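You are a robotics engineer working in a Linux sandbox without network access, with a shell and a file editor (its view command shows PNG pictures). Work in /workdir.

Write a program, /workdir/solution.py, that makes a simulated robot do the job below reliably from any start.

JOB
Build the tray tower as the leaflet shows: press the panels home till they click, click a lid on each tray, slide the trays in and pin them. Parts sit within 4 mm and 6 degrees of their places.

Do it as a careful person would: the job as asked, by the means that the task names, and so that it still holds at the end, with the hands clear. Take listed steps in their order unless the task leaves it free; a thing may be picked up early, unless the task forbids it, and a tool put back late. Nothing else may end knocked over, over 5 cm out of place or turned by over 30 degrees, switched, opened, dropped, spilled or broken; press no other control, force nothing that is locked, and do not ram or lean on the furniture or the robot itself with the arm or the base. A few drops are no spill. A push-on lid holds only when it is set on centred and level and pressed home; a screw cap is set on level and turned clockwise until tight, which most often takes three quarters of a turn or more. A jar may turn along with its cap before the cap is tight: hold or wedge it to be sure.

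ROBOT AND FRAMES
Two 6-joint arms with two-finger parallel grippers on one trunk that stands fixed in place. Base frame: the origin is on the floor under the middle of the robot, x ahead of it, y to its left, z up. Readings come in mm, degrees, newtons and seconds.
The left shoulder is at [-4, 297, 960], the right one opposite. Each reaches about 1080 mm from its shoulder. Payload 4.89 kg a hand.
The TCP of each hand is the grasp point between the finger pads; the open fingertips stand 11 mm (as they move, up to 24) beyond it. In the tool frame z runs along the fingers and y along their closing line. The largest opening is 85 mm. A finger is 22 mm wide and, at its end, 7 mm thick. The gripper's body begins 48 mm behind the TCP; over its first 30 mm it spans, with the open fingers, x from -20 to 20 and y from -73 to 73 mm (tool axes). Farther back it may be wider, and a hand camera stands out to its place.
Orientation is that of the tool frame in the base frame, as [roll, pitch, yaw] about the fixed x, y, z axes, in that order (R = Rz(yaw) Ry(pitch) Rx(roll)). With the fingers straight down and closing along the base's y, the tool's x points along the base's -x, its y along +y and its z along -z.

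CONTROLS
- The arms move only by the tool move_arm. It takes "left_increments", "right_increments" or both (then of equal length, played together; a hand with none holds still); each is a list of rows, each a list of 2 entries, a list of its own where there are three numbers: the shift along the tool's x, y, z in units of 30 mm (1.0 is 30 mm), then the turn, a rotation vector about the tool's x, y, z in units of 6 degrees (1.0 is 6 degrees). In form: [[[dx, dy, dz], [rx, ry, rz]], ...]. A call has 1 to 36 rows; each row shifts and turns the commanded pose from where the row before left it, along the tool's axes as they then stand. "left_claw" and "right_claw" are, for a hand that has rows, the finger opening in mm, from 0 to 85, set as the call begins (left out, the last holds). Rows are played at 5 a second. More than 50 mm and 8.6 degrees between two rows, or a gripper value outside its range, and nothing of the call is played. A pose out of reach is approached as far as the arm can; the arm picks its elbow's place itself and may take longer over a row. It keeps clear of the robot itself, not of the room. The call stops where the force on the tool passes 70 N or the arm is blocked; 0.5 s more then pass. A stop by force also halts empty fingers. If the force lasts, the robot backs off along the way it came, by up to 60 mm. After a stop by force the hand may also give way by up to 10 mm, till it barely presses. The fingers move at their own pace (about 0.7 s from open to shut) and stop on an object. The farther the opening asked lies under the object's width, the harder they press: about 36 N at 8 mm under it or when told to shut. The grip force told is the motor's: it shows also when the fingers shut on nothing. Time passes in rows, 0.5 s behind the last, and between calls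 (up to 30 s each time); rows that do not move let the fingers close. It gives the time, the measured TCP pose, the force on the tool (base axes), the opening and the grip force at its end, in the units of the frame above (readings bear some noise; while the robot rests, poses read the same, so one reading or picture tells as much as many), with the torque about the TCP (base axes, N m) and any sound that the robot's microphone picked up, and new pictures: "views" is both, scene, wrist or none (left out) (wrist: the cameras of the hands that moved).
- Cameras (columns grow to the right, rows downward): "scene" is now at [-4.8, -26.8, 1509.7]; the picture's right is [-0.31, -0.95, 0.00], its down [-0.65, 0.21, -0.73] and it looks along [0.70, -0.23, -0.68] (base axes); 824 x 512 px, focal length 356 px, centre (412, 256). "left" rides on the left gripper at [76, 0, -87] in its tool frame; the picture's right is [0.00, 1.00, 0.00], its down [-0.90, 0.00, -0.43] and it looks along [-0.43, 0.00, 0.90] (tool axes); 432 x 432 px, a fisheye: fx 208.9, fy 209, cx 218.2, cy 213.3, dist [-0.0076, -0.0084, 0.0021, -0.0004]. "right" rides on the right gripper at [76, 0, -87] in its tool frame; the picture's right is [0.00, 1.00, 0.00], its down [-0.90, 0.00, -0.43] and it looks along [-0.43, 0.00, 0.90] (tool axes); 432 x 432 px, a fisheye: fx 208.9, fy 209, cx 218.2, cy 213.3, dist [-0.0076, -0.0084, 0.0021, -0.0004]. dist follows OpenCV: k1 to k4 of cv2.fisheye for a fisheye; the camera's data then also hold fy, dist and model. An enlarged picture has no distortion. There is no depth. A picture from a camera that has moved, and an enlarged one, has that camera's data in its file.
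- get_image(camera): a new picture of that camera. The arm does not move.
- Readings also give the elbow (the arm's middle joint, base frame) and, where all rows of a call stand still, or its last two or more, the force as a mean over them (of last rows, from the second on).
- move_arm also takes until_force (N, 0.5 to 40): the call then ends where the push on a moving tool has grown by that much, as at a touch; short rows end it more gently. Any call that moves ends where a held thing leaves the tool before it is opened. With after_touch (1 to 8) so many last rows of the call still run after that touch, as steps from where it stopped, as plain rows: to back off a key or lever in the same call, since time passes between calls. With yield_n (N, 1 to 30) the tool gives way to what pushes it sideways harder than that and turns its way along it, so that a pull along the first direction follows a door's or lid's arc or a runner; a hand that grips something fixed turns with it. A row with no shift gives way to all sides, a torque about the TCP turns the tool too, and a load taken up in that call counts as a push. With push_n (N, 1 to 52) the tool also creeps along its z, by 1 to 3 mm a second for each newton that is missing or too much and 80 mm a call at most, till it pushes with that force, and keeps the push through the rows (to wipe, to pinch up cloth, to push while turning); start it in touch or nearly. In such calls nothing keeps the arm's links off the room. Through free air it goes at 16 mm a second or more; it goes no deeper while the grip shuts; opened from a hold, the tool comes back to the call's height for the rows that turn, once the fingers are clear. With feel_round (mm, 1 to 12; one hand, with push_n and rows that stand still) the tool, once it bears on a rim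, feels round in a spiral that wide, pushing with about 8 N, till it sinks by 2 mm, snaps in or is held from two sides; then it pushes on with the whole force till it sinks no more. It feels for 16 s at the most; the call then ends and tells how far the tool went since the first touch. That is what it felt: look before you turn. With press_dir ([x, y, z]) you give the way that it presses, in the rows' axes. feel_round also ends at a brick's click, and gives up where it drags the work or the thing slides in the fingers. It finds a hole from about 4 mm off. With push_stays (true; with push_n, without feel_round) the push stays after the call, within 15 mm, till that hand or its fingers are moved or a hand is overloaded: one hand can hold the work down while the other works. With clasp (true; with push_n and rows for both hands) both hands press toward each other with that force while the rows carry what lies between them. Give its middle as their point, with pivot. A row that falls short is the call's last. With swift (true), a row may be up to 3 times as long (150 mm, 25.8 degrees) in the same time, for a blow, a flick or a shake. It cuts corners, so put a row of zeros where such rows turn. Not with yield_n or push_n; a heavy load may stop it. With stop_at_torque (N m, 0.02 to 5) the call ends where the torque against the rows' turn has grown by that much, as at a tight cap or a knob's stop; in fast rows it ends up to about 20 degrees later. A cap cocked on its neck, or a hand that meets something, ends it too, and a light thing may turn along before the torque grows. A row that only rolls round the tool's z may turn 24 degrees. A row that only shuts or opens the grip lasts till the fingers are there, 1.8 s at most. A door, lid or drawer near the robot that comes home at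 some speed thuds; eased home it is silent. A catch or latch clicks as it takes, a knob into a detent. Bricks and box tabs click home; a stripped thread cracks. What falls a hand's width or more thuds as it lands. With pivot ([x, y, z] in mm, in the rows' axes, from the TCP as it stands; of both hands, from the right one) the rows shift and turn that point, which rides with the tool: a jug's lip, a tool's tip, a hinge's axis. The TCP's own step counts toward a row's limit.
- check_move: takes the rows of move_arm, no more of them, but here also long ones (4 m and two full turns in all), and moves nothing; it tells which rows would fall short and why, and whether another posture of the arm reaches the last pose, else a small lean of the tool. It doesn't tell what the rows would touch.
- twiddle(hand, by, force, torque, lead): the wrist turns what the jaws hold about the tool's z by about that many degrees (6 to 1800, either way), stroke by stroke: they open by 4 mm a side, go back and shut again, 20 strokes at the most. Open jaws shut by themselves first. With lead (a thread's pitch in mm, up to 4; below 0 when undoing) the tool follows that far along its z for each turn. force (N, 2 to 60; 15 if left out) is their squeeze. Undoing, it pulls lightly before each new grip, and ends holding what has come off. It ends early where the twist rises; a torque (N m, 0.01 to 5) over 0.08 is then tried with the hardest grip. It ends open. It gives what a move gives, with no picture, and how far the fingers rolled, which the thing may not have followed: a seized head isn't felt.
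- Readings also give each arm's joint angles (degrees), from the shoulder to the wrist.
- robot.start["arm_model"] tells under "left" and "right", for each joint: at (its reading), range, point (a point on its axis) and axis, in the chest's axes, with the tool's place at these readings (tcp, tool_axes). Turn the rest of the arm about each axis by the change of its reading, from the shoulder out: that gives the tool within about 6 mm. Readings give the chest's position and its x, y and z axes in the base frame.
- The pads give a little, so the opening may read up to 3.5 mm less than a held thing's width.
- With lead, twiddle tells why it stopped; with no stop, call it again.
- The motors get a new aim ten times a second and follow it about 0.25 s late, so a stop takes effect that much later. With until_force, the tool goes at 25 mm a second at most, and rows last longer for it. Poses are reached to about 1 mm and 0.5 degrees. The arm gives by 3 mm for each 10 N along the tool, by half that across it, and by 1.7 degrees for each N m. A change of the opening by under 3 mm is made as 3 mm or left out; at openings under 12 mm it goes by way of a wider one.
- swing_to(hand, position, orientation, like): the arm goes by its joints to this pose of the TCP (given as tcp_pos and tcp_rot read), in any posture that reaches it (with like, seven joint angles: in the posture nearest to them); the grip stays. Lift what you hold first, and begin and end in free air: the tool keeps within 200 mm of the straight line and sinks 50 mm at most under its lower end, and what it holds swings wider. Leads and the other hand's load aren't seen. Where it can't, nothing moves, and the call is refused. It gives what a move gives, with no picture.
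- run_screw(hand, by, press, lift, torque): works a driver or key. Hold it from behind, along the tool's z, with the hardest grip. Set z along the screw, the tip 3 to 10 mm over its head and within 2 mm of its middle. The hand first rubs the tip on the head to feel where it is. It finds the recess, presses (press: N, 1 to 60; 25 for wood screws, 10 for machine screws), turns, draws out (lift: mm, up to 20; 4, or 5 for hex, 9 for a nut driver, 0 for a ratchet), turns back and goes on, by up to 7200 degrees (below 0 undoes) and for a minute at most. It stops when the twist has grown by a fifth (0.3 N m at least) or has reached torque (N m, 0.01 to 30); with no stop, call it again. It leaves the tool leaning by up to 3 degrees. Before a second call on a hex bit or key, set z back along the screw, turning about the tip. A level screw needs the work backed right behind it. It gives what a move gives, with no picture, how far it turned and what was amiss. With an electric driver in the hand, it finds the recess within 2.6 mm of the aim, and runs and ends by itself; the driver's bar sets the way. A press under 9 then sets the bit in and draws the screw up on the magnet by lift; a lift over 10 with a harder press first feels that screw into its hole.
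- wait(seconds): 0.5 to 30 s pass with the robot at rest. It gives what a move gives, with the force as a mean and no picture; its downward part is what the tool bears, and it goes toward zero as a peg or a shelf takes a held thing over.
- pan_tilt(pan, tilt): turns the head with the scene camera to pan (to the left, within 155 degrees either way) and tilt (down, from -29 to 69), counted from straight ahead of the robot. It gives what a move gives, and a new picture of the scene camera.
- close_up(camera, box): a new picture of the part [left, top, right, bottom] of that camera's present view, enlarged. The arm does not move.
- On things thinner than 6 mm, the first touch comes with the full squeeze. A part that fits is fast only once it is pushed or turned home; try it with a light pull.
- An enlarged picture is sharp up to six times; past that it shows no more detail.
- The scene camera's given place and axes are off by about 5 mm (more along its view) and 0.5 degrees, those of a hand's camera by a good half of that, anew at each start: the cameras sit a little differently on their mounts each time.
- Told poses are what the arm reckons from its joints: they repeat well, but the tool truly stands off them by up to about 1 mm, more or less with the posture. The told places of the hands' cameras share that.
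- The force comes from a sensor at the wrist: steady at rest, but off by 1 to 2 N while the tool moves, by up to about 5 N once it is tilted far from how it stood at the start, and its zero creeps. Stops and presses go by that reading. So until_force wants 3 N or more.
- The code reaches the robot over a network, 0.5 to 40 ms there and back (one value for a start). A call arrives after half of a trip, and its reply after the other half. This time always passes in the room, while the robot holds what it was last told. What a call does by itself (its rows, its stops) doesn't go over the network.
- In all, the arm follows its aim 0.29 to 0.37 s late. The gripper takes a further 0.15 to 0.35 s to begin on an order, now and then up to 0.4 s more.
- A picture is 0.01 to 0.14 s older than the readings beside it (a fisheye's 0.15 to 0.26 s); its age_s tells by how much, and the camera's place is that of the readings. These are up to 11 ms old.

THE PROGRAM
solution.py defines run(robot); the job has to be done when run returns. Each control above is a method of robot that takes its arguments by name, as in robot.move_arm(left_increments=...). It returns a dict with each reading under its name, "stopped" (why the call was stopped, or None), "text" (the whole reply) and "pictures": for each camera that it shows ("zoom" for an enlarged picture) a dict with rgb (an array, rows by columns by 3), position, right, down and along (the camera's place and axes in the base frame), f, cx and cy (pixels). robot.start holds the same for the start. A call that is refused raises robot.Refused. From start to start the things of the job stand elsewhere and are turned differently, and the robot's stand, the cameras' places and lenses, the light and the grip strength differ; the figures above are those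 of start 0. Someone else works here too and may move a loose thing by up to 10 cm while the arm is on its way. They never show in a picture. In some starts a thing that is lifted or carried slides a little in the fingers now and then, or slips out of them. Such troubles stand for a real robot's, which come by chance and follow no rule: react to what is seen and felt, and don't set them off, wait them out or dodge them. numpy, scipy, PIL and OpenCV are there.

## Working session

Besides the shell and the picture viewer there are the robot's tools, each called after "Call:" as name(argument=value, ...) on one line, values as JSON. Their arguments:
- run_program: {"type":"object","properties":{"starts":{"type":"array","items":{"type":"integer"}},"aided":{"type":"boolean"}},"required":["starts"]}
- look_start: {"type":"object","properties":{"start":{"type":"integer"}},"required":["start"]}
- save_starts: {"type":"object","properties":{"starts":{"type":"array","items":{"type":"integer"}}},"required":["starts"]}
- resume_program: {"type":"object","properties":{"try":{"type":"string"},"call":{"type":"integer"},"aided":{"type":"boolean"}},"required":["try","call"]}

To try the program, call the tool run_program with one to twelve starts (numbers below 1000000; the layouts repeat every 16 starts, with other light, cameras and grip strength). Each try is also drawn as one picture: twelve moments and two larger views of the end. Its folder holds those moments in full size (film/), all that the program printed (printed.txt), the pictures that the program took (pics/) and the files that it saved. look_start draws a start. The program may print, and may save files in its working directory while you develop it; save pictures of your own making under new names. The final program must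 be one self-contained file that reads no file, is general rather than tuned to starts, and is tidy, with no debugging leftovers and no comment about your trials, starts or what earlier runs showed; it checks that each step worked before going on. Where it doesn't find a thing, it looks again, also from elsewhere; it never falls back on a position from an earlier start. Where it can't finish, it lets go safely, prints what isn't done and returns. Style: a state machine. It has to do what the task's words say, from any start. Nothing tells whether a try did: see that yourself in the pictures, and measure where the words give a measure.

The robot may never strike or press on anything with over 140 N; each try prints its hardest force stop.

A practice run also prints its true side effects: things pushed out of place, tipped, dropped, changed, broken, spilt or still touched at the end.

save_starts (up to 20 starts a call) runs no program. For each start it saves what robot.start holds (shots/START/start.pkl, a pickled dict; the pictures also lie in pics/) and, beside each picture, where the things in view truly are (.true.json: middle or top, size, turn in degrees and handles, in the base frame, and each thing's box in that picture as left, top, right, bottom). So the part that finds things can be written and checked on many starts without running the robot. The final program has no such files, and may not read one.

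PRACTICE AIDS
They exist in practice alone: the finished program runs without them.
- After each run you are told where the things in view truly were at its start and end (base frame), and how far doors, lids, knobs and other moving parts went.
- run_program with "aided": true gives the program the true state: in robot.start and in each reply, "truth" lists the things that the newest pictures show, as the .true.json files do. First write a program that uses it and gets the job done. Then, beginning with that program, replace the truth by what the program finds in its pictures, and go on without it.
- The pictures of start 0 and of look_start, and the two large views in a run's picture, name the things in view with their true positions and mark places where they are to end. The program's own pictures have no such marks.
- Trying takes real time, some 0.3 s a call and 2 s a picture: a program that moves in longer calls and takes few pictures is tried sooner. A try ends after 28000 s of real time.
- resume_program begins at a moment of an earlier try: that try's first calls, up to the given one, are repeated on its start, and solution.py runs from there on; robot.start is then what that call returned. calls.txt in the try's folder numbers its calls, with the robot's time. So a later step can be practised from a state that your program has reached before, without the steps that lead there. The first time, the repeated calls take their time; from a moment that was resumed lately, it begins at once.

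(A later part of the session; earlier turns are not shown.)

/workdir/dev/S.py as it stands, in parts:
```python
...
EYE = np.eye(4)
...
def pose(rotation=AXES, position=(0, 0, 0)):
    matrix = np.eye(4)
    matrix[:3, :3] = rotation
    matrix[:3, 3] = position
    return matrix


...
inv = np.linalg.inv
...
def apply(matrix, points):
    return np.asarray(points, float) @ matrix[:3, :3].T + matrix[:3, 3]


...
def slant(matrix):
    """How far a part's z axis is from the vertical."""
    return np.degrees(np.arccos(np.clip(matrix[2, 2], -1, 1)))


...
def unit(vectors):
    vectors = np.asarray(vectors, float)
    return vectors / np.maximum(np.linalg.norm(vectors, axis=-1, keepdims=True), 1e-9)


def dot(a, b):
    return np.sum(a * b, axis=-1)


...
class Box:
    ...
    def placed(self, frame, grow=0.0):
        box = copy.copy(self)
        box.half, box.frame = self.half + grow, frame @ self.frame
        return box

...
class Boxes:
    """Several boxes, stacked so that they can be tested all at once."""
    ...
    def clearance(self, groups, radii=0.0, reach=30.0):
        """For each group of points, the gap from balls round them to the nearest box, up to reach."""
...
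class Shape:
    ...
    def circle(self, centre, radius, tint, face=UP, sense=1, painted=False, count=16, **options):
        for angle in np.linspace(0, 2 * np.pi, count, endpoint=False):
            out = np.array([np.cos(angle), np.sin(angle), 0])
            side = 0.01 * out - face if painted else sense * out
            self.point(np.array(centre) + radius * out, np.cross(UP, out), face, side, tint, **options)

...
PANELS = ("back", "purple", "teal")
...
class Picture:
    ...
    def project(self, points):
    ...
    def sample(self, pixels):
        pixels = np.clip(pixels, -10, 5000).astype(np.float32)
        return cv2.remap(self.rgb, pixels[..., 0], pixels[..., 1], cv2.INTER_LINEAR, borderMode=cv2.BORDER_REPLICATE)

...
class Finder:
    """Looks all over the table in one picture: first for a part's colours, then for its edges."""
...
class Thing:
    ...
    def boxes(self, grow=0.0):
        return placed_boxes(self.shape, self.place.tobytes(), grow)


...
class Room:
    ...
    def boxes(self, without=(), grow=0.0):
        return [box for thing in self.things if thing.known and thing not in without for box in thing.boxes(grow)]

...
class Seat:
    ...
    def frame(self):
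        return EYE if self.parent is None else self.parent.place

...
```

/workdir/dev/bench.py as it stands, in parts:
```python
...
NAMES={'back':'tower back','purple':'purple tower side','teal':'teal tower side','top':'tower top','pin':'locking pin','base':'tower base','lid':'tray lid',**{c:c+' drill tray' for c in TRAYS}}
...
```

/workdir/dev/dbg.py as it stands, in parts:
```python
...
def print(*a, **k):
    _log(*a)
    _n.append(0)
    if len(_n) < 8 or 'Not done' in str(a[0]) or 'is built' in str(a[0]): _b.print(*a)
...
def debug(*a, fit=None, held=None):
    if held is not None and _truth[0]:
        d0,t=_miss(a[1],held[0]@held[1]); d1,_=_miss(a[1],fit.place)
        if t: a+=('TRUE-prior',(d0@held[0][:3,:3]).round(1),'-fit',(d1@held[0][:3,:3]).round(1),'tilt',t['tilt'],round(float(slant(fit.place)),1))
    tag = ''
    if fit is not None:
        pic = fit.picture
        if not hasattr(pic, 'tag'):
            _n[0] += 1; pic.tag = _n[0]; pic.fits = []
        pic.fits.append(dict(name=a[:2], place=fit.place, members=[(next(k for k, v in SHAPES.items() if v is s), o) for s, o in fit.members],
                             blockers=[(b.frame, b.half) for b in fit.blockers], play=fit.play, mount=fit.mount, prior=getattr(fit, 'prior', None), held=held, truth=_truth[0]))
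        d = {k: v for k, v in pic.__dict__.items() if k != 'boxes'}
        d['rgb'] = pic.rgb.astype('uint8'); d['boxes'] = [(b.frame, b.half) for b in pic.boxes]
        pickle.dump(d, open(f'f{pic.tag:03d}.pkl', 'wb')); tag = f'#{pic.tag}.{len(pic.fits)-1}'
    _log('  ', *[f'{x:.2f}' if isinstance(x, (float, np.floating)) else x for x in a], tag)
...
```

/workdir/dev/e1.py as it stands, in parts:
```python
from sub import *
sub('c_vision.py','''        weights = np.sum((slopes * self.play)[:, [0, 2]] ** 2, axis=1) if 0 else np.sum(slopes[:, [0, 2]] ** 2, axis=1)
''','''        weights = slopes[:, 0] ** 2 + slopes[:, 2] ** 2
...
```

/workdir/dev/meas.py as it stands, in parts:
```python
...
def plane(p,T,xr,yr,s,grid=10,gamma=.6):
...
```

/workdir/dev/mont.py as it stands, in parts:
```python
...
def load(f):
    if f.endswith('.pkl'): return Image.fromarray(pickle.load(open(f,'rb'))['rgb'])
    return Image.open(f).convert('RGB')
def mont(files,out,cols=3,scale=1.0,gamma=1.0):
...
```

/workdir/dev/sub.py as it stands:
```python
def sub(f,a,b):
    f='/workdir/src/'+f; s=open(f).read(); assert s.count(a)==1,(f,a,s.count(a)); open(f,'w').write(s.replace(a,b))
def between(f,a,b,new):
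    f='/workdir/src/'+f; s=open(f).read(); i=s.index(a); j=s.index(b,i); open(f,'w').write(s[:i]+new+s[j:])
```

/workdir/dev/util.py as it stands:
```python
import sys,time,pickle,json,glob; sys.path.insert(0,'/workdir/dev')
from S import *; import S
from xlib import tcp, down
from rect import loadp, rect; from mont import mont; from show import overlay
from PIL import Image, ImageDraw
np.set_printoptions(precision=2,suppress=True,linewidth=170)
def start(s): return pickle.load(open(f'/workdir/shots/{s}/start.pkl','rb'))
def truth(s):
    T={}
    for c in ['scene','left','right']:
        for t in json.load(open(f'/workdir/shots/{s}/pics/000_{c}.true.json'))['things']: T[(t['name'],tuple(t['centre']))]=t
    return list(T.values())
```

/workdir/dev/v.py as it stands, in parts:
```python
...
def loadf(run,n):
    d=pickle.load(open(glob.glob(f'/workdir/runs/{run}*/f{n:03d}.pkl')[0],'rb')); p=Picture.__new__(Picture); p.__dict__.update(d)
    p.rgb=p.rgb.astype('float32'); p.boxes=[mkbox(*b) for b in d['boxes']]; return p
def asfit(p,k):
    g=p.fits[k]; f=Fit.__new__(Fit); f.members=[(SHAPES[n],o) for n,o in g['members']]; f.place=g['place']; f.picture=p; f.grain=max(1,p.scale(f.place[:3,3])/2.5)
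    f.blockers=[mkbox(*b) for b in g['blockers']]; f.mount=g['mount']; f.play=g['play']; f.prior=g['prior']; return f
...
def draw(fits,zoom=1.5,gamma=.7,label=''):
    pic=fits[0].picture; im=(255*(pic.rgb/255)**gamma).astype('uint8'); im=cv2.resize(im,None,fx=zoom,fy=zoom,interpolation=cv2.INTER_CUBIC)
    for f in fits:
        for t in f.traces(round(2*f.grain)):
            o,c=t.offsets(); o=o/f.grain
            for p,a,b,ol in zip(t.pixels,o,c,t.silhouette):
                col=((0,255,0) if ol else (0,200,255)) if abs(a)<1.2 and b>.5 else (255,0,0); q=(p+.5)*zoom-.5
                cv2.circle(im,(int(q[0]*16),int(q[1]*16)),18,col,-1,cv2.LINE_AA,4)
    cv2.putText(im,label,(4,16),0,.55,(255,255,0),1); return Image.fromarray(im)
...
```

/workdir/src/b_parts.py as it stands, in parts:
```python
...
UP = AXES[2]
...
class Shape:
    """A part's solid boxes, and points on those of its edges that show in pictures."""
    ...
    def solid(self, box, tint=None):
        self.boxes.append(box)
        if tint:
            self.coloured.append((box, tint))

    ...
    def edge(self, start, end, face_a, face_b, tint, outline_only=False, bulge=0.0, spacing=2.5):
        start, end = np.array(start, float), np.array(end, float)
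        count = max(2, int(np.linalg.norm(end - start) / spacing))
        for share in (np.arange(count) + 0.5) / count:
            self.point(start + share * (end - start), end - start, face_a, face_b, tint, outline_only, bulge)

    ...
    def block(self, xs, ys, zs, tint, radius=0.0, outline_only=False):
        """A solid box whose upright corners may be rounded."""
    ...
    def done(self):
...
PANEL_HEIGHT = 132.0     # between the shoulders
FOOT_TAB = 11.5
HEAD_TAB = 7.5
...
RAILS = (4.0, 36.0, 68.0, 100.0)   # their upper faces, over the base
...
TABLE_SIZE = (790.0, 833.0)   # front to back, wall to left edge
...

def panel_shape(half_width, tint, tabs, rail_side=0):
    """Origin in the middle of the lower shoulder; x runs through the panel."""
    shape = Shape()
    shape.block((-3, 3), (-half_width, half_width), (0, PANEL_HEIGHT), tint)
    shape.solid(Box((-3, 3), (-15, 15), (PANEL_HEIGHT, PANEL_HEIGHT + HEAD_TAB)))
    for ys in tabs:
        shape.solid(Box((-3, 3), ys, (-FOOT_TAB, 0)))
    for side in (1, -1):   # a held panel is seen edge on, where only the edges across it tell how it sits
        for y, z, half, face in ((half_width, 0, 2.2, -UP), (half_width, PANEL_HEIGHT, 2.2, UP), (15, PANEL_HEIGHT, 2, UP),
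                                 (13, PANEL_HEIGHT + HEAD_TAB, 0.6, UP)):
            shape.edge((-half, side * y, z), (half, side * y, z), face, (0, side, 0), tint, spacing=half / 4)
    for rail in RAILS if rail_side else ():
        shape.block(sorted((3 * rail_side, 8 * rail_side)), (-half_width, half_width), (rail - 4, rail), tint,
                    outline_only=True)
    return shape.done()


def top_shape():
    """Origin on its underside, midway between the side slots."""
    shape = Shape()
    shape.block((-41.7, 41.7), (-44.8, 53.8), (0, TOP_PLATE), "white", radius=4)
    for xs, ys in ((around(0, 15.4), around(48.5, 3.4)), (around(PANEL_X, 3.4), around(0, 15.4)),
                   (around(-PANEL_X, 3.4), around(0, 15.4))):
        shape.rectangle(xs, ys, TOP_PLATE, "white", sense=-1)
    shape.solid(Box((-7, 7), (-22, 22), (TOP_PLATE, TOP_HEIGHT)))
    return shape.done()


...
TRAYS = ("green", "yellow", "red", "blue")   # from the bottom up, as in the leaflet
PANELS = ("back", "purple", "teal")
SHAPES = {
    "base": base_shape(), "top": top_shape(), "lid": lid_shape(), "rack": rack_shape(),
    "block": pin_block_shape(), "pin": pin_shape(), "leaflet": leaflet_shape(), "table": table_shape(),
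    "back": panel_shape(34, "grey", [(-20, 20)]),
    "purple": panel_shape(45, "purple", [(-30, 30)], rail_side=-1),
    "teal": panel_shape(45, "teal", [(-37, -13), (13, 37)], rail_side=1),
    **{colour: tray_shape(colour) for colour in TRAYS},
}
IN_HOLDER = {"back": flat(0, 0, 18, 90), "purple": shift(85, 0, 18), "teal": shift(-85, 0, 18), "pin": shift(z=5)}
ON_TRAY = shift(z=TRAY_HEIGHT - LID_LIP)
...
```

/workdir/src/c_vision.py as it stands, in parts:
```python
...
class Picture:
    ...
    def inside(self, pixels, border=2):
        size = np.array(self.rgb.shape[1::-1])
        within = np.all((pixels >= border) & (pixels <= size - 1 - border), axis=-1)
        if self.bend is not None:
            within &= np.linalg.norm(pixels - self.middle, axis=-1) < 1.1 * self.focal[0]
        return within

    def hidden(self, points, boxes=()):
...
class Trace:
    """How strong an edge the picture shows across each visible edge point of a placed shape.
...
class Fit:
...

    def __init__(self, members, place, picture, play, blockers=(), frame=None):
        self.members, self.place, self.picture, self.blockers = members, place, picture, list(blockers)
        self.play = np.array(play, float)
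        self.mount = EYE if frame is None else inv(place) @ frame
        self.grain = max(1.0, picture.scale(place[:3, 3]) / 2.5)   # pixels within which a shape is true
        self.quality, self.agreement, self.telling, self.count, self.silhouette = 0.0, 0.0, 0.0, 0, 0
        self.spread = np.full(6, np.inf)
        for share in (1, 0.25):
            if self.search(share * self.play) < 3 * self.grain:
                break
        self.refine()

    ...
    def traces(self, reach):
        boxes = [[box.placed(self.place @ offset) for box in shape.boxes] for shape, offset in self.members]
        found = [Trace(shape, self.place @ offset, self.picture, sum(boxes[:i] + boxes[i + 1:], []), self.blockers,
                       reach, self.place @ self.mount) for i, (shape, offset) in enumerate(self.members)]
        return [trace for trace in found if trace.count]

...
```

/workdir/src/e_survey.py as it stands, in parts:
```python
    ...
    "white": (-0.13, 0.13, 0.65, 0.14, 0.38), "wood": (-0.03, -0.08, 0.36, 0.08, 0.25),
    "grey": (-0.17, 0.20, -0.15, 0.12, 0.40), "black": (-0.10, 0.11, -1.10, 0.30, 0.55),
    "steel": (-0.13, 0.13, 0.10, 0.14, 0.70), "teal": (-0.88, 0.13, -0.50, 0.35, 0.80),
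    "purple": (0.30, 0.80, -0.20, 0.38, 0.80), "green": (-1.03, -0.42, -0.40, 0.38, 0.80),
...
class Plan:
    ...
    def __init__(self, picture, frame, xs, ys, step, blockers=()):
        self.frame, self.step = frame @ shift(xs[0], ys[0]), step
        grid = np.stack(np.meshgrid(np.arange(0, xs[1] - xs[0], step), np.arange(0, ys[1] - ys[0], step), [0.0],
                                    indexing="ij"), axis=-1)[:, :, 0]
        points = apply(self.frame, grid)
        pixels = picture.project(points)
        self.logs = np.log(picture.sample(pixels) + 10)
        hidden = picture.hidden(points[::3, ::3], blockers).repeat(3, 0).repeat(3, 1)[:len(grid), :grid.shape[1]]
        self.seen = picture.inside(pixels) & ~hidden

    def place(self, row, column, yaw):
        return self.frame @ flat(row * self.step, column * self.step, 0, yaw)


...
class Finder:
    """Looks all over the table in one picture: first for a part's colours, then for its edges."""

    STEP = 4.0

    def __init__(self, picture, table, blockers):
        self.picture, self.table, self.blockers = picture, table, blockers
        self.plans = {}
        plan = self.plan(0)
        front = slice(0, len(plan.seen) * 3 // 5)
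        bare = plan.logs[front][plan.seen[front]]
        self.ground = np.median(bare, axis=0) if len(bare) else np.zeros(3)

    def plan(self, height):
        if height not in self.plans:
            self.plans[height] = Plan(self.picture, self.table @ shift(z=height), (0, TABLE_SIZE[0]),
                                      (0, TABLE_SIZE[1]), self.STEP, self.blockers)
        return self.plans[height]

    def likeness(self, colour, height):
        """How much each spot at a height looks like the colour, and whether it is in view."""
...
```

View /workdir/m0.png

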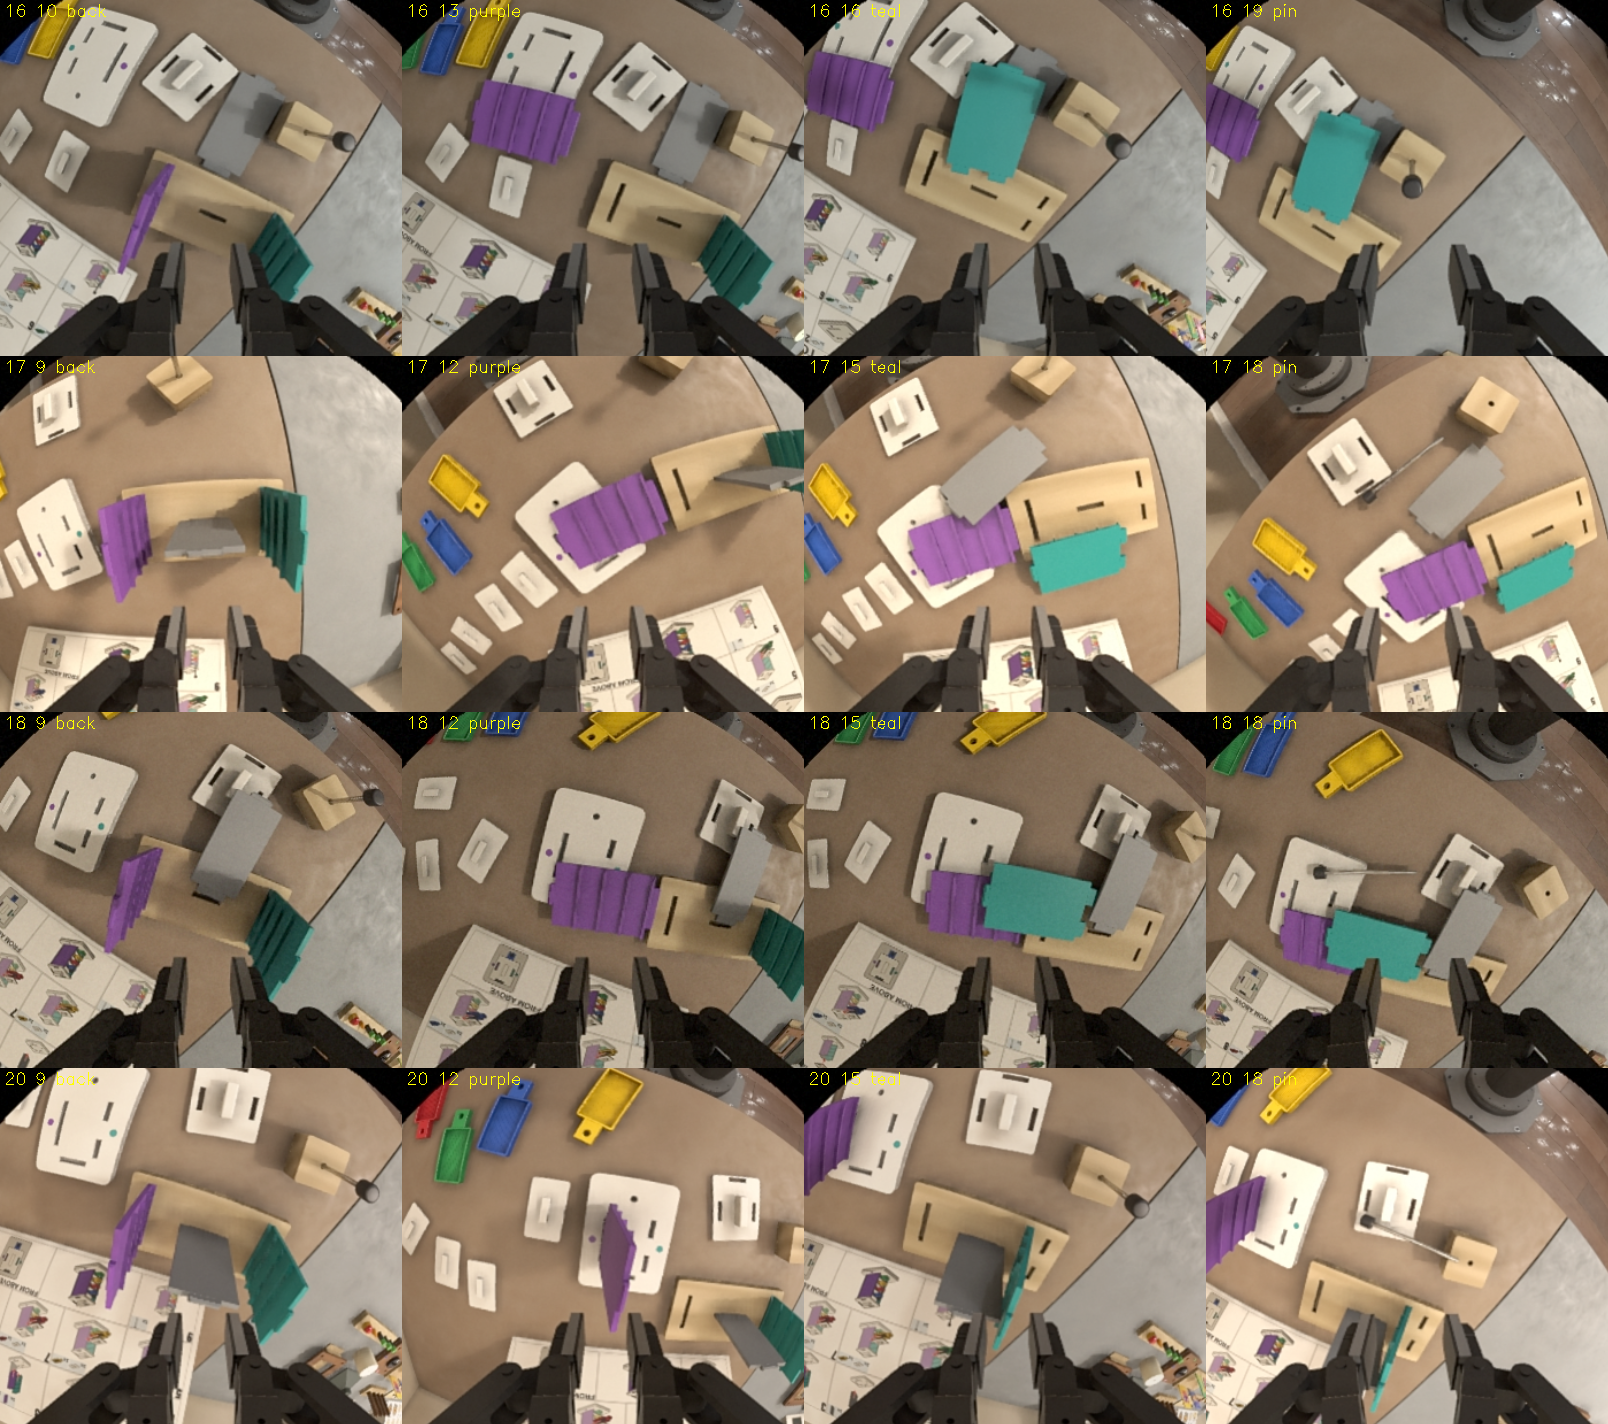

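```bash
cd /workdir/dev; cat > fall.py <<'E'
from v import *
from bench import NAMES
def scenes(runs='018'):
    for r in sorted(glob.glob(f'/workdir/runs/{runs}*')):
        W=sorted(glob.glob(r+'/w*.pkl')); r=r.split('/')[-1]; by={}
        for w in W:
            d=pickle.load(open(w,'rb')); by.setdefault(d['name'],[]).append((int(w[-7:-4]),d))
        for name,l in by.items():
            pics=[loadf(r,n) for n,_ in l]; d=l[-1][1]; kind=name.split()[0]
            ts=[t for p in pics for t in p.fits[0]['truth'] if t['name']==NAMES[kind]]
            if not ts: continue
            if kind=='lid':
                known=np.array([P[:3,3] for k,P in d['things'].items() if k.startswith('lid')])
                ts=[max(ts,key=lambda t:np.linalg.norm(known[:,:2]-t['centre'][:2],axis=1).min())]
            yield dict(run=r,n=l[0][0],name=name,kind=kind,pics=pics,t=ts[-1],**{k:d[k] for k in('table','things','focus')})
if __name__=='__main__':
    for s in scenes():
        if s['kind'] not in PANELS+('pin',): continue
        o=[]
        for p in s['pics']:
            F=Finder(p,s['table'],[]); c=np.array(s['t']['centre'])
            px=p.project(c+np.random.default_rng(0).uniform(-1,1,(1,30,3))*(0.5 if s['kind']=='pin' else 2))
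            r,g,b=np.median(np.log(p.sample(px)+10)[0],axis=0)-F.ground; o.append(np.array([r-g,b-g,(r+g+b)/3]))
        print(s['kind'],s['run'][-2:],s['t']['tilt'],*o)
E
python3 fall.py | sort
```

```text
back 16 90 [-0.15  0.17  0.19] [-0.14  0.15  0.23]
back 17 0 [-0.15  0.13 -0.09] [-0.14  0.17 -0.18]
back 18 89 [-0.15  0.18  0.29] [-0.16  0.18  0.34]
back 20 0 [-0.16  0.18 -0.31] [-0.12  0.15 -0.25]
back 21 0 [-0.14  0.17 -0.23] [-0.13  0.14 -0.27]
back 22 7 [-0.15  0.17 -0.23] [-0.05  0.17 -0.45]
back 23 100 [-0.15  0.17  0.15] [-0.14  0.15  0.08]
back 24 98 [-0.15  0.16  0.17] [-0.15  0.16  0.2 ]
pin 16 2 [ 0.01 -0.14 -0.09] [ 0.03 -0.14 -0.19]
pin 17 87 [-0.07  0.08  0.08] [-0.14  0.13  0.44]
pin 18 84 [-0.08  0.09  0.29] [-0.1   0.13  0.19]
pin 20 105 [-0.12  0.09  0.31] [-0.14  0.16  0.5 ]
pin 21 0 [ 0.   -0.14 -0.14] [ 0.01 -0.15 -0.08]
pin 22 110 [-0.18  0.18  0.61] [-0.09  0.1   0.03]
pin 23 87 [-0.08  0.1   0.11] [-0.11  0.15  0.55]
pin 24 87 [-0.12  0.14  0.42] [-0.14  0.15  0.38]
purple 16 90 [ 0.35  0.88 -0.23] [ 0.3   0.78 -0.14]
purple 17 90 [ 0.3   0.81 -0.07] [0.3  0.79 0.03]
purple 18 90 [ 0.25  0.79 -0.02] [0.2  0.67 0.08]
purple 20 12 [ 0.18  0.51 -0.4 ] [ 0.34  0.74 -0.52]
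purple 21 0 [ 0.28  0.63 -0.49] [ 0.3   0.68 -0.63]
purple 22 12 [ 0.33  0.91 -0.4 ] [ 0.3   0.64 -0.6 ]
purple 23 0 [ 0.28  0.66 -0.46] [ 0.37  0.75 -0.58]
purple 24 0 [ 0.24  0.59 -0.46] [ 0.34  0.7  -0.62]
teal 16 97 [-0.98  0.08 -0.04] [-0.83  0.1   0.01]
teal 17 90 [-1.22  0.11 -0.06] [-1.19  0.09 -0.15]
teal 18 87 [-0.94  0.1   0.02] [-0.72  0.1   0.13]
teal 20 10 [-0.7   0.07 -0.64] [-0.63  0.09 -1.4 ]
teal 21 0 [-0.84  0.06  0.14] [-0.92  0.09 -1.01]
teal 22 14 [-0.47  0.06 -1.21] [-0.78  0.02 -1.46]
teal 23 90 [-0.88  0.12  0.03] [-0.75  0.13  0.08]
```

```bash
cd /workdir/dev; cat > e3.py <<'E'
from sub import *
between('b_parts.py','def panel_shape(','def top_shape(','''def panel_shape(half_width, tint, tabs, rail_side, fallen=False):
    """Origin in the middle of the lower shoulder; x runs through the panel. A fallen one shows its tabs and rails."""
    shape = Shape()
    shape.block((-3, 3), (-half_width, half_width), (0, PANEL_HEIGHT), tint, outline_only=fallen)
    for ys, zs in [((-15, 15), (PANEL_HEIGHT, PANEL_HEIGHT + HEAD_TAB))] + [(ys, (-FOOT_TAB, 0)) for ys in tabs]:
        if fallen:
            shape.block((-3, 3), ys, zs, tint, outline_only=True)
        else:
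            shape.solid(Box((-3, 3), ys, zs))
    for side in (1, -1):   # a held panel is seen edge on, where only the edges across it tell how it sits
        for y, z, half, face in ((half_width, 0, 2.2, -UP), (half_width, PANEL_HEIGHT, 2.2, UP),
                                 (15, PANEL_HEIGHT, 2, UP), (13, PANEL_HEIGHT + HEAD_TAB, 0.6, UP)):
            shape.edge((-half, side * y, z), (half, side * y, z), face, (0, side, 0), tint, fallen, spacing=half / 4)
    for rail in RAILS if rail_side else ():
        shape.block(sorted((3 * rail_side, 8 * rail_side)), (-half_width, half_width), (rail - 4, rail), tint,
                    outline_only=True)
        for z, face in ((rail, UP), (rail - 4, -UP)) if fallen else ():
            shape.edge((8 * rail_side, 4 - half_width, z), (8 * rail_side, half_width - 4, z), face, face, tint,
                       spacing=5)
    return shape.done()


''')
sub('b_parts.py','''PANELS = ("back", "purple", "teal")
''','''PANEL_BUILDS = {"back": (34, "grey", [(-20, 20)], 0), "purple": (45, "purple", [(-30, 30)], -1),
                "teal": (45, "teal", [(-37, -13), (13, 37)], 1)}
PANELS = tuple(PANEL_BUILDS)
''')
between('b_parts.py','''    "back": panel_shape(34''','''    **{colour: tray_shape''','''    **{kind: panel_shape(*build) for kind, build in PANEL_BUILDS.items()},
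''')
sub('b_parts.py','''IN_HOLDER = {''','''FALLEN_SHAPES = SHAPES | {kind: panel_shape(*build, fallen=True) for kind, build in PANEL_BUILDS.items()}
IN_HOLDER = {''')
sub('c_vision.py','''    def __init__(self, members, place, picture, play, blockers=(), frame=None):
        self.members, self.place, self.picture, self.blockers = members, place, picture, list(blockers)
''','''    def __init__(self, members, place, picture, play, blockers=(), frame=None, more_pictures=()):
        self.members, self.place, self.blockers = members, place, list(blockers)
        self.pictures = [picture, *more_pictures]
''')
sub('c_vision.py','''        found = [Trace(shape, self.place @ offset, self.picture, sum(boxes[:i] + boxes[i + 1:], []), self.blockers,
                       reach, self.place @ self.mount) for i, (shape, offset) in enumerate(self.members)]
''','''        found = [Trace(shape, self.place @ offset, picture, sum(boxes[:i] + boxes[i + 1:], []), self.blockers,
                       reach, self.place @ self.mount)
                 for picture in self.pictures for i, (shape, offset) in enumerate(self.members)]
''')
sub('e_survey.py','"grey": (-0.17, 0.20, -0.15, 0.12, 0.40)','"grey": (-0.16, 0.18, -0.05, 0.11, 0.55)')
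sub('e_survey.py','"teal": (-0.88, 0.13, -0.50, 0.35, 0.80)','"teal": (-0.88, 0.13, -0.50, 0.45, 1.00)')
between('e_survey.py','''        points = apply(self.frame, grid)
''','''    def place(self, row''','''        self.picture, self.points = picture, apply(self.frame, grid)
        pixels = picture.project(self.points)
        self.logs = np.log(picture.sample(pixels) + 10)
        self.seen = picture.inside(pixels) & ~self.behind(blockers)

    def behind(self, blockers):
        """Where the robot or one of the boxes hides the plane."""
        rows, columns, _ = self.points.shape
        return self.picture.hidden(self.points[::3, ::3], blockers).repeat(3, 0).repeat(3, 1)[:rows, :columns]

''')
sub('e_survey.py','''    STEP = 4.0

    def __init__(self, picture, table, blockers):
        self.picture, self.table, self.blockers = picture, table, blockers
''','''    def __init__(self, picture, table, blockers, step=4.0):
        self.picture, self.table, self.blockers, self.step = picture, table, blockers, step
''')
s=open('/workdir/src/e_survey.py').read().replace('self.STEP','self.step')
s+='''

def skin(members, count):
    """Spots all over the coloured faces of joined shapes: places, normals times area, and colours."""
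    faces = [(box.placed(offset), colour, axis, side) for shape, offset in members for box, colour in shape.coloured
             for axis in range(3) for side in (1, -1)]
    areas = np.cumsum([4 * np.prod(box.half) / box.half[axis] for box, _, axis, _ in faces])
    solids = Boxes(box.placed(offset) for shape, offset in members for box in shape.boxes)
    spots = []
    for number in np.arange(count) + 0.5:
        box, colour, axis, side = faces[np.searchsorted(areas, areas[-1] * number / count)]
        local = 2 * (number * np.array([0.819, 0.671, 0.550]) % 1) - 1
        local[axis] = side
        place, normal = apply(box.frame, local * box.half), side * box.frame[:3, axis]
        if solids.clearance((place + normal)[None, None])[0] > 0:
            spots.append((place, normal * areas[-1] / count, colour))
    return [np.array(column) for column in zip(*spots)]


class Swarm:
    """Finds a fallen part, in whatever attitude: many poses vie to cover the most of its colours in all pictures.

    Where one of the boxes alike stands, the part's colours prove nothing; behind the tall ones, nor does their lack.
    """

    STEP = 2.0

    def __init__(self, members, pictures, table, alike, tall):
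        self.table, self.chance = table, np.random.default_rng(0)
        self.spots, self.normals, colours = skin(members, 160)
        palette, self.colours = np.unique(colours, return_inverse=True)
        self.views = []
        for picture in pictures:
            finder = Finder(picture, table, [], self.STEP)
            plan = finder.plan(0)
            signs = np.array([2 * finder.likeness(colour, 0)[..., 0] - plan.seen for colour in palette])
            signs = np.clip(signs, plan.behind(tall) - 1.0, 1.0 - plan.behind(alike))
            self.views.append((apply(inv(table), picture.eye), np.pad(signs, ((0, 0), (1, 1), (1, 1)))))

    def signs(self, view, points, colours):
        """From -1 to 1: how much the picture speaks for these colours at the points, given in the table's frame."""
        eye, signs = view
        ways = points - eye
        cells = (eye[:2] - ways[..., :2] * eye[2] / np.minimum(ways[..., 2:], -1)) / self.STEP + 1.5
        cells = np.clip(cells, 0, np.array(signs.shape[1:]) - 1).astype(int)
        return np.where(points[..., 2] < -3, -1.0, signs[colours, cells[..., 0], cells[..., 1]])

    def scores(self, turns, places):
        axes = turns.as_matrix().transpose(0, 2, 1)
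        points, normals = self.spots @ axes + places[:, None], self.normals @ axes
        covers = [np.maximum(dot(normals, unit(view[0] - places)[:, None]), 0) * self.signs(view, points, self.colours)
                  for view in self.views]
        return np.sqrt(np.maximum(np.sum(covers, axis=2), 0)).sum(axis=0)

    def seeds(self, count):
        """Random poses, each of which puts one spot of the part where all pictures show that spot's colour."""
        points = self.chance.uniform(0, TABLE_SIZE + (110,), (600000, 3))
        spots = self.chance.integers(len(self.spots), size=len(points))
        support = sum(self.signs(view, points, self.colours[spots]) for view in self.views)
        best = np.argsort(-support)[:count // 5].repeat(5)
        turns = Rotation.from_quat(self.chance.normal(size=(len(best), 4)))
        return turns, points[best] - turns.apply(self.spots[spots[best]])

    def poses(self, count):
        """The best poses, in the room's frame."""
        turns, places = self.seeds(6000)
        scores = self.scores(turns, places)
        for size, spread in zip(np.geomspace(1500, 30, 16).astype(int), np.geomspace(20, 2, 16)):
            best = np.argsort(-scores)[:size]
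            turns, places, scores = turns[best], places[best], scores[best]
            for _ in range(min(1500 // size, 8) + 1):
                pivots = self.spots[self.chance.integers(len(self.spots), size=size)]
                steps = self.chance.normal(size=(size, 6)) * self.chance.uniform(0, spread, (size, 1))
                new_turns = Rotation.from_rotvec(steps[:, 3:], degrees=True) * turns
                new_places = places + steps[:, :3] + turns.apply(pivots) - new_turns.apply(pivots)
                new_scores = self.scores(new_turns, new_places)
                better = (new_scores > scores)[:, None]
                turns = Rotation.from_quat(np.where(better, new_turns.as_quat(), turns.as_quat()))
                places, scores = np.where(better, new_places, places), np.maximum(scores, new_scores)
        return [self.table @ pose(turns[i].as_matrix(), places[i]) for i in np.argsort(-scores)[:count]]
'''
open('/workdir/src/e_survey.py','w').write(s)
E
python3 e3.py; sed -i 's/pic = fit.picture$/pic = fit.pictures[0]/' dbg.py; sed -i "s/next(k for k, v in SHAPES.items() if v is s)/next((k for k, v in SHAPES.items() if v is s), None) or next(k + '*' for k, v in FALLEN_SHAPES.items() if v is s)/" dbg.py
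sed -i "s/f.picture=p;/f.pictures=[p];/; s/pic=fits\[0\].picture;/pic=fits[0].pictures[0];/; s/(SHAPES\[n\],o) for n,o in g/(FALLEN_SHAPES[n[:-1]] if n[-1]=='*' else SHAPES[n],o) for n,o in g/" v.py
cd ..; ./build.sh dev/dbg.py; cd dev; cat > sw.py <<'E'
from fall import *
from multiprocessing import Pool
SC=list(scenes())
def setup(s):
    kind=s['kind']; mem=[(FALLEN_SHAPES[kind],EYE)]
    bx={k:[b.placed(P,3) for b in SHAPES[k.split()[0]].boxes] for k,P in s['things'].items()}
    pale=kind in('back','pin','top','lid')
    alike=[b for k in bx for b in bx[k] if k=='leaflet' or (kind in('top','lid') and k.split()[0] in('base','top','lid')) or (k=='back' and pale)]
    tall=[b for k in bx for b in bx[k] if k in PANELS+('pin','block')]
    return mem,alike,tall,[b.placed(P,0) for k,P in s['things'].items() for b in SHAPES[k.split()[0]].boxes]
def job(i):
    s=SC[i]; mem,alike,tall,bl=setup(s); t0=time.time()
    S_=Swarm(mem,s['pics'],s['table'],alike,tall); t1=time.time(); P=S_.poses(30); w=SHAPES[s['kind']].wire; mid=(w.min(0)+w.max(0))/2
    e=[np.linalg.norm(apply(p,mid)-s['t']['centre']) for p in P]
    return i,'%s %s %s views %d tilt %d: %.0f  err %.1f best %.1f n<10 %d  t %.1f %.1f'%(s['run'][-2:],s['n'],s['kind'],len(s['pics']),s['t']['tilt'],slant(P[0]),e[0],min(e),np.sum(np.array(e)<10),t1-t0,time.time()-t1),P
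if __name__=='__main__':
    with Pool(2) as P: R=P.map(job,range(len(SC)))
    pickle.dump(R,open('sw.pkl','wb'))
    for i,l,_ in sorted(R,key=lambda r:SC[r[0]]['kind']): print(i,l)
E
OMP_NUM_THREADS=1 python3 sw.py
```

```text
0 16 10 back views 2 tilt 90: 88  err 3.7 best 1.1 n<10 26  t 0.5 1.0
7 17 9 back views 2 tilt 0: 87  err 65.4 best 5.6 n<10 1  t 0.5 1.0
14 18 9 back views 2 tilt 89: 88  err 16.8 best 5.2 n<10 10  t 0.4 0.8
21 20 9 back views 2 tilt 0: 145  err 35.5 best 7.2 n<10 1  t 0.4 0.9
26 21 10 back views 2 tilt 0: 134  err 56.1 best 11.5 n<10 0  t 0.4 0.8
33 22 9 back views 2 tilt 7: 90  err 114.6 best 60.9 n<10 0  t 0.4 0.9
40 23 10 back views 2 tilt 100: 95  err 6.2 best 1.5 n<10 22  t 0.4 0.9
47 24 10 back views 2 tilt 98: 95  err 11.3 best 2.1 n<10 22  t 0.4 0.9
5 16 25 lid views 2 tilt 0: 6  err 4.1 best 0.7 n<10 27  t 0.3 0.6
12 17 24 lid views 2 tilt 0: 4  err 3.7 best 0.7 n<10 28  t 0.3 0.6
19 18 24 lid views 2 tilt 0: 5  err 3.3 best 0.8 n<10 20  t 0.4 0.5
31 21 29 lid views 2 tilt 0: 26  err 345.7 best 1.4 n<10 13  t 0.3 0.5
38 22 24 lid views 2 tilt 4: 2  err 7.8 best 1.1 n<10 15  t 0.3 0.6
45 23 25 lid views 2 tilt 0: 7  err 2.3 best 0.4 n<10 27  t 0.3 0.6
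51 24 22 lid views 2 tilt 0: 5  err 3.3 best 0.9 n<10 28  t 0.3 0.6
3 16 19 pin views 2 tilt 2: 93  err 127.2 best 93.8 n<10 0  t 0.3 0.9
10 17 18 pin views 2 tilt 87: 94  err 81.1 best 66.3 n<10 0  t 0.3 0.8
17 18 18 pin views 2 tilt 84: 86  err 177.8 best 140.1 n<10 0  t 0.3 1.0
24 20 18 pin views 2 tilt 105: 101  err 11.6 best 2.2 n<10 5  t 0.3 0.9
29 21 23 pin views 2 tilt 0: 84  err 343.4 best 297.5 n<10 0  t 0.3 0.9
36 22 18 pin views 2 tilt 110: 82  err 353.3 best 337.6 n<10 0  t 0.3 0.9
43 23 19 pin views 2 tilt 87: 100  err 205.0 best 187.5 n<10 0  t 0.3 0.9
49 24 16 pin views 2 tilt 87: 92  err 130.3 best 121.2 n<10 0  t 0.3 0.8
1 16 13 purple views 2 tilt 90: 95  err 12.2 best 5.6 n<10 11  t 0.3 0.8
8 17 12 purple views 2 tilt 90: 94  err 14.3 best 4.9 n<10 8  t 0.3 0.8
15 18 12 purple views 2 tilt 90: 91  err 18.4 best 3.8 n<10 11  t 0.3 0.8
22 20 12 purple views 2 tilt 12: 174  err 18.0 best 7.0 n<10 1  t 0.3 0.7
27 21 13 purple views 2 tilt 0: 169  err 9.4 best 4.6 n<10 3  t 0.3 0.8
34 22 12 purple views 2 tilt 12: 164  err 4.7 best 4.1 n<10 5  t 0.4 0.9
41 23 13 purple views 2 tilt 0: 174  err 16.6 best 9.2 n<10 1  t 0.4 0.8
48 24 13 purple views 2 tilt 0: 169  err 19.1 best 6.8 n<10 3  t 0.3 0.8
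2 16 16 teal views 2 tilt 97: 93  err 10.2 best 1.3 n<10 22  t 0.3 0.9
9 17 15 teal views 2 tilt 90: 88  err 6.4 best 4.0 n<10 9  t 0.3 0.9
16 18 15 teal views 2 tilt 87: 91  err 21.7 best 4.1 n<10 6  t 0.3 0.8
23 20 15 teal views 2 tilt 10: 162  err 8.5 best 8.5 n<10 1  t 0.3 0.8
28 21 20 teal views 2 tilt 0: 157  err 17.7 best 9.1 n<10 1  t 0.3 0.9
35 22 15 teal views 2 tilt 14: 117  err 56.3 best 33.3 n<10 0  t 0.3 0.8
42 23 16 teal views 2 tilt 90: 104  err 22.9 best 6.5 n<10 9  t 0.3 0.8
4 16 22 top views 2 tilt 0: 172  err 23.3 best 3.2 n<10 11  t 0.4 0.9
11 17 21 top views 2 tilt 0: 171  err 18.2 best 2.2 n<10 9  t 0.3 0.8
18 18 21 top views 2 tilt 0: 53  err 439.4 best 59.2 n<10 0  t 0.4 0.9
25 20 21 top views 2 tilt 0: 78  err 124.2 best 66.7 n<10 0  t 0.4 0.9
30 21 26 top views 2 tilt 0: 177  err 27.5 best 2.6 n<10 14  t 0.4 0.9
37 22 21 top views 2 tilt 0: 170  err 20.3 best 2.5 n<10 15  t 0.4 0.8
44 23 22 top views 2 tilt 0: 173  err 21.3 best 4.6 n<10 12  t 0.3 0.8
50 24 19 top views 2 tilt 0: 169  err 17.9 best 1.0 n<10 13  t 0.4 0.8
6 16 28 yellow views 2 tilt 0: 154  err 6.0 best 2.1 n<10 27  t 0.3 0.9
13 17 27 yellow views 2 tilt 0: 163  err 9.0 best 1.3 n<10 25  t 0.3 0.8
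20 18 27 yellow views 2 tilt 0: 166  err 7.0 best 2.3 n<10 26  t 0.3 0.9
32 21 32 yellow views 2 tilt 0: 160  err 6.7 best 2.7 n<10 26  t 0.3 0.9
39 22 27 yellow views 2 tilt 0: 173  err 11.7 best 2.0 n<10 14  t 0.3 0.9
46 23 28 yellow views 2 tilt 0: 159  err 5.3 best 1.1 n<10 25  t 0.3 0.9
52 24 25 yellow views 2 tilt 0: 175  err 6.1 best 1.6 n<10 28  t 0.4 0.9
```

```bash
cd /workdir/dev; cat > sw2.py <<'E'
from sw import *
R=pickle.load(open('sw.pkl','rb')); ims=[]
for i in map(int,sys.argv[1:]):
    s=SC[i]; mem,alike,tall,bl=setup(s); W=Swarm(mem,s['pics'],s['table'],alike,tall)
    for v,p in zip(W.views,s['pics']):
        sg=v[1]; im=np.dstack([sg[0],sg[-1],sg[-1]]); im=(127+127*im).astype('uint8').copy()
        for col,pts in (((255,0,0),apply(inv(s['table'])@R[i][2][0],mem[0][0].wire)),((0,255,0),apply(inv(s['table']),[s['t']['centre']]))):
            w=pts-v[0]; c=(v[0][:2]-w[:,:2]*v[0][2]/w[:,2:])/2+1
            for a,b in c: cv2.circle(im,(int(b),int(a)),3 if col[1] else 0,col,-1)
        im=im[::-1,::-1].copy(); cv2.putText(im,f"{i} {s['kind']}",(4,16),0,.55,(255,255,0),1); ims.append(Image.fromarray(im))
mont(ims,'/workdir/m0.png',4)
E
python3 sw2.py 7 33 10 17 43 18
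```

```text
(no output)
```

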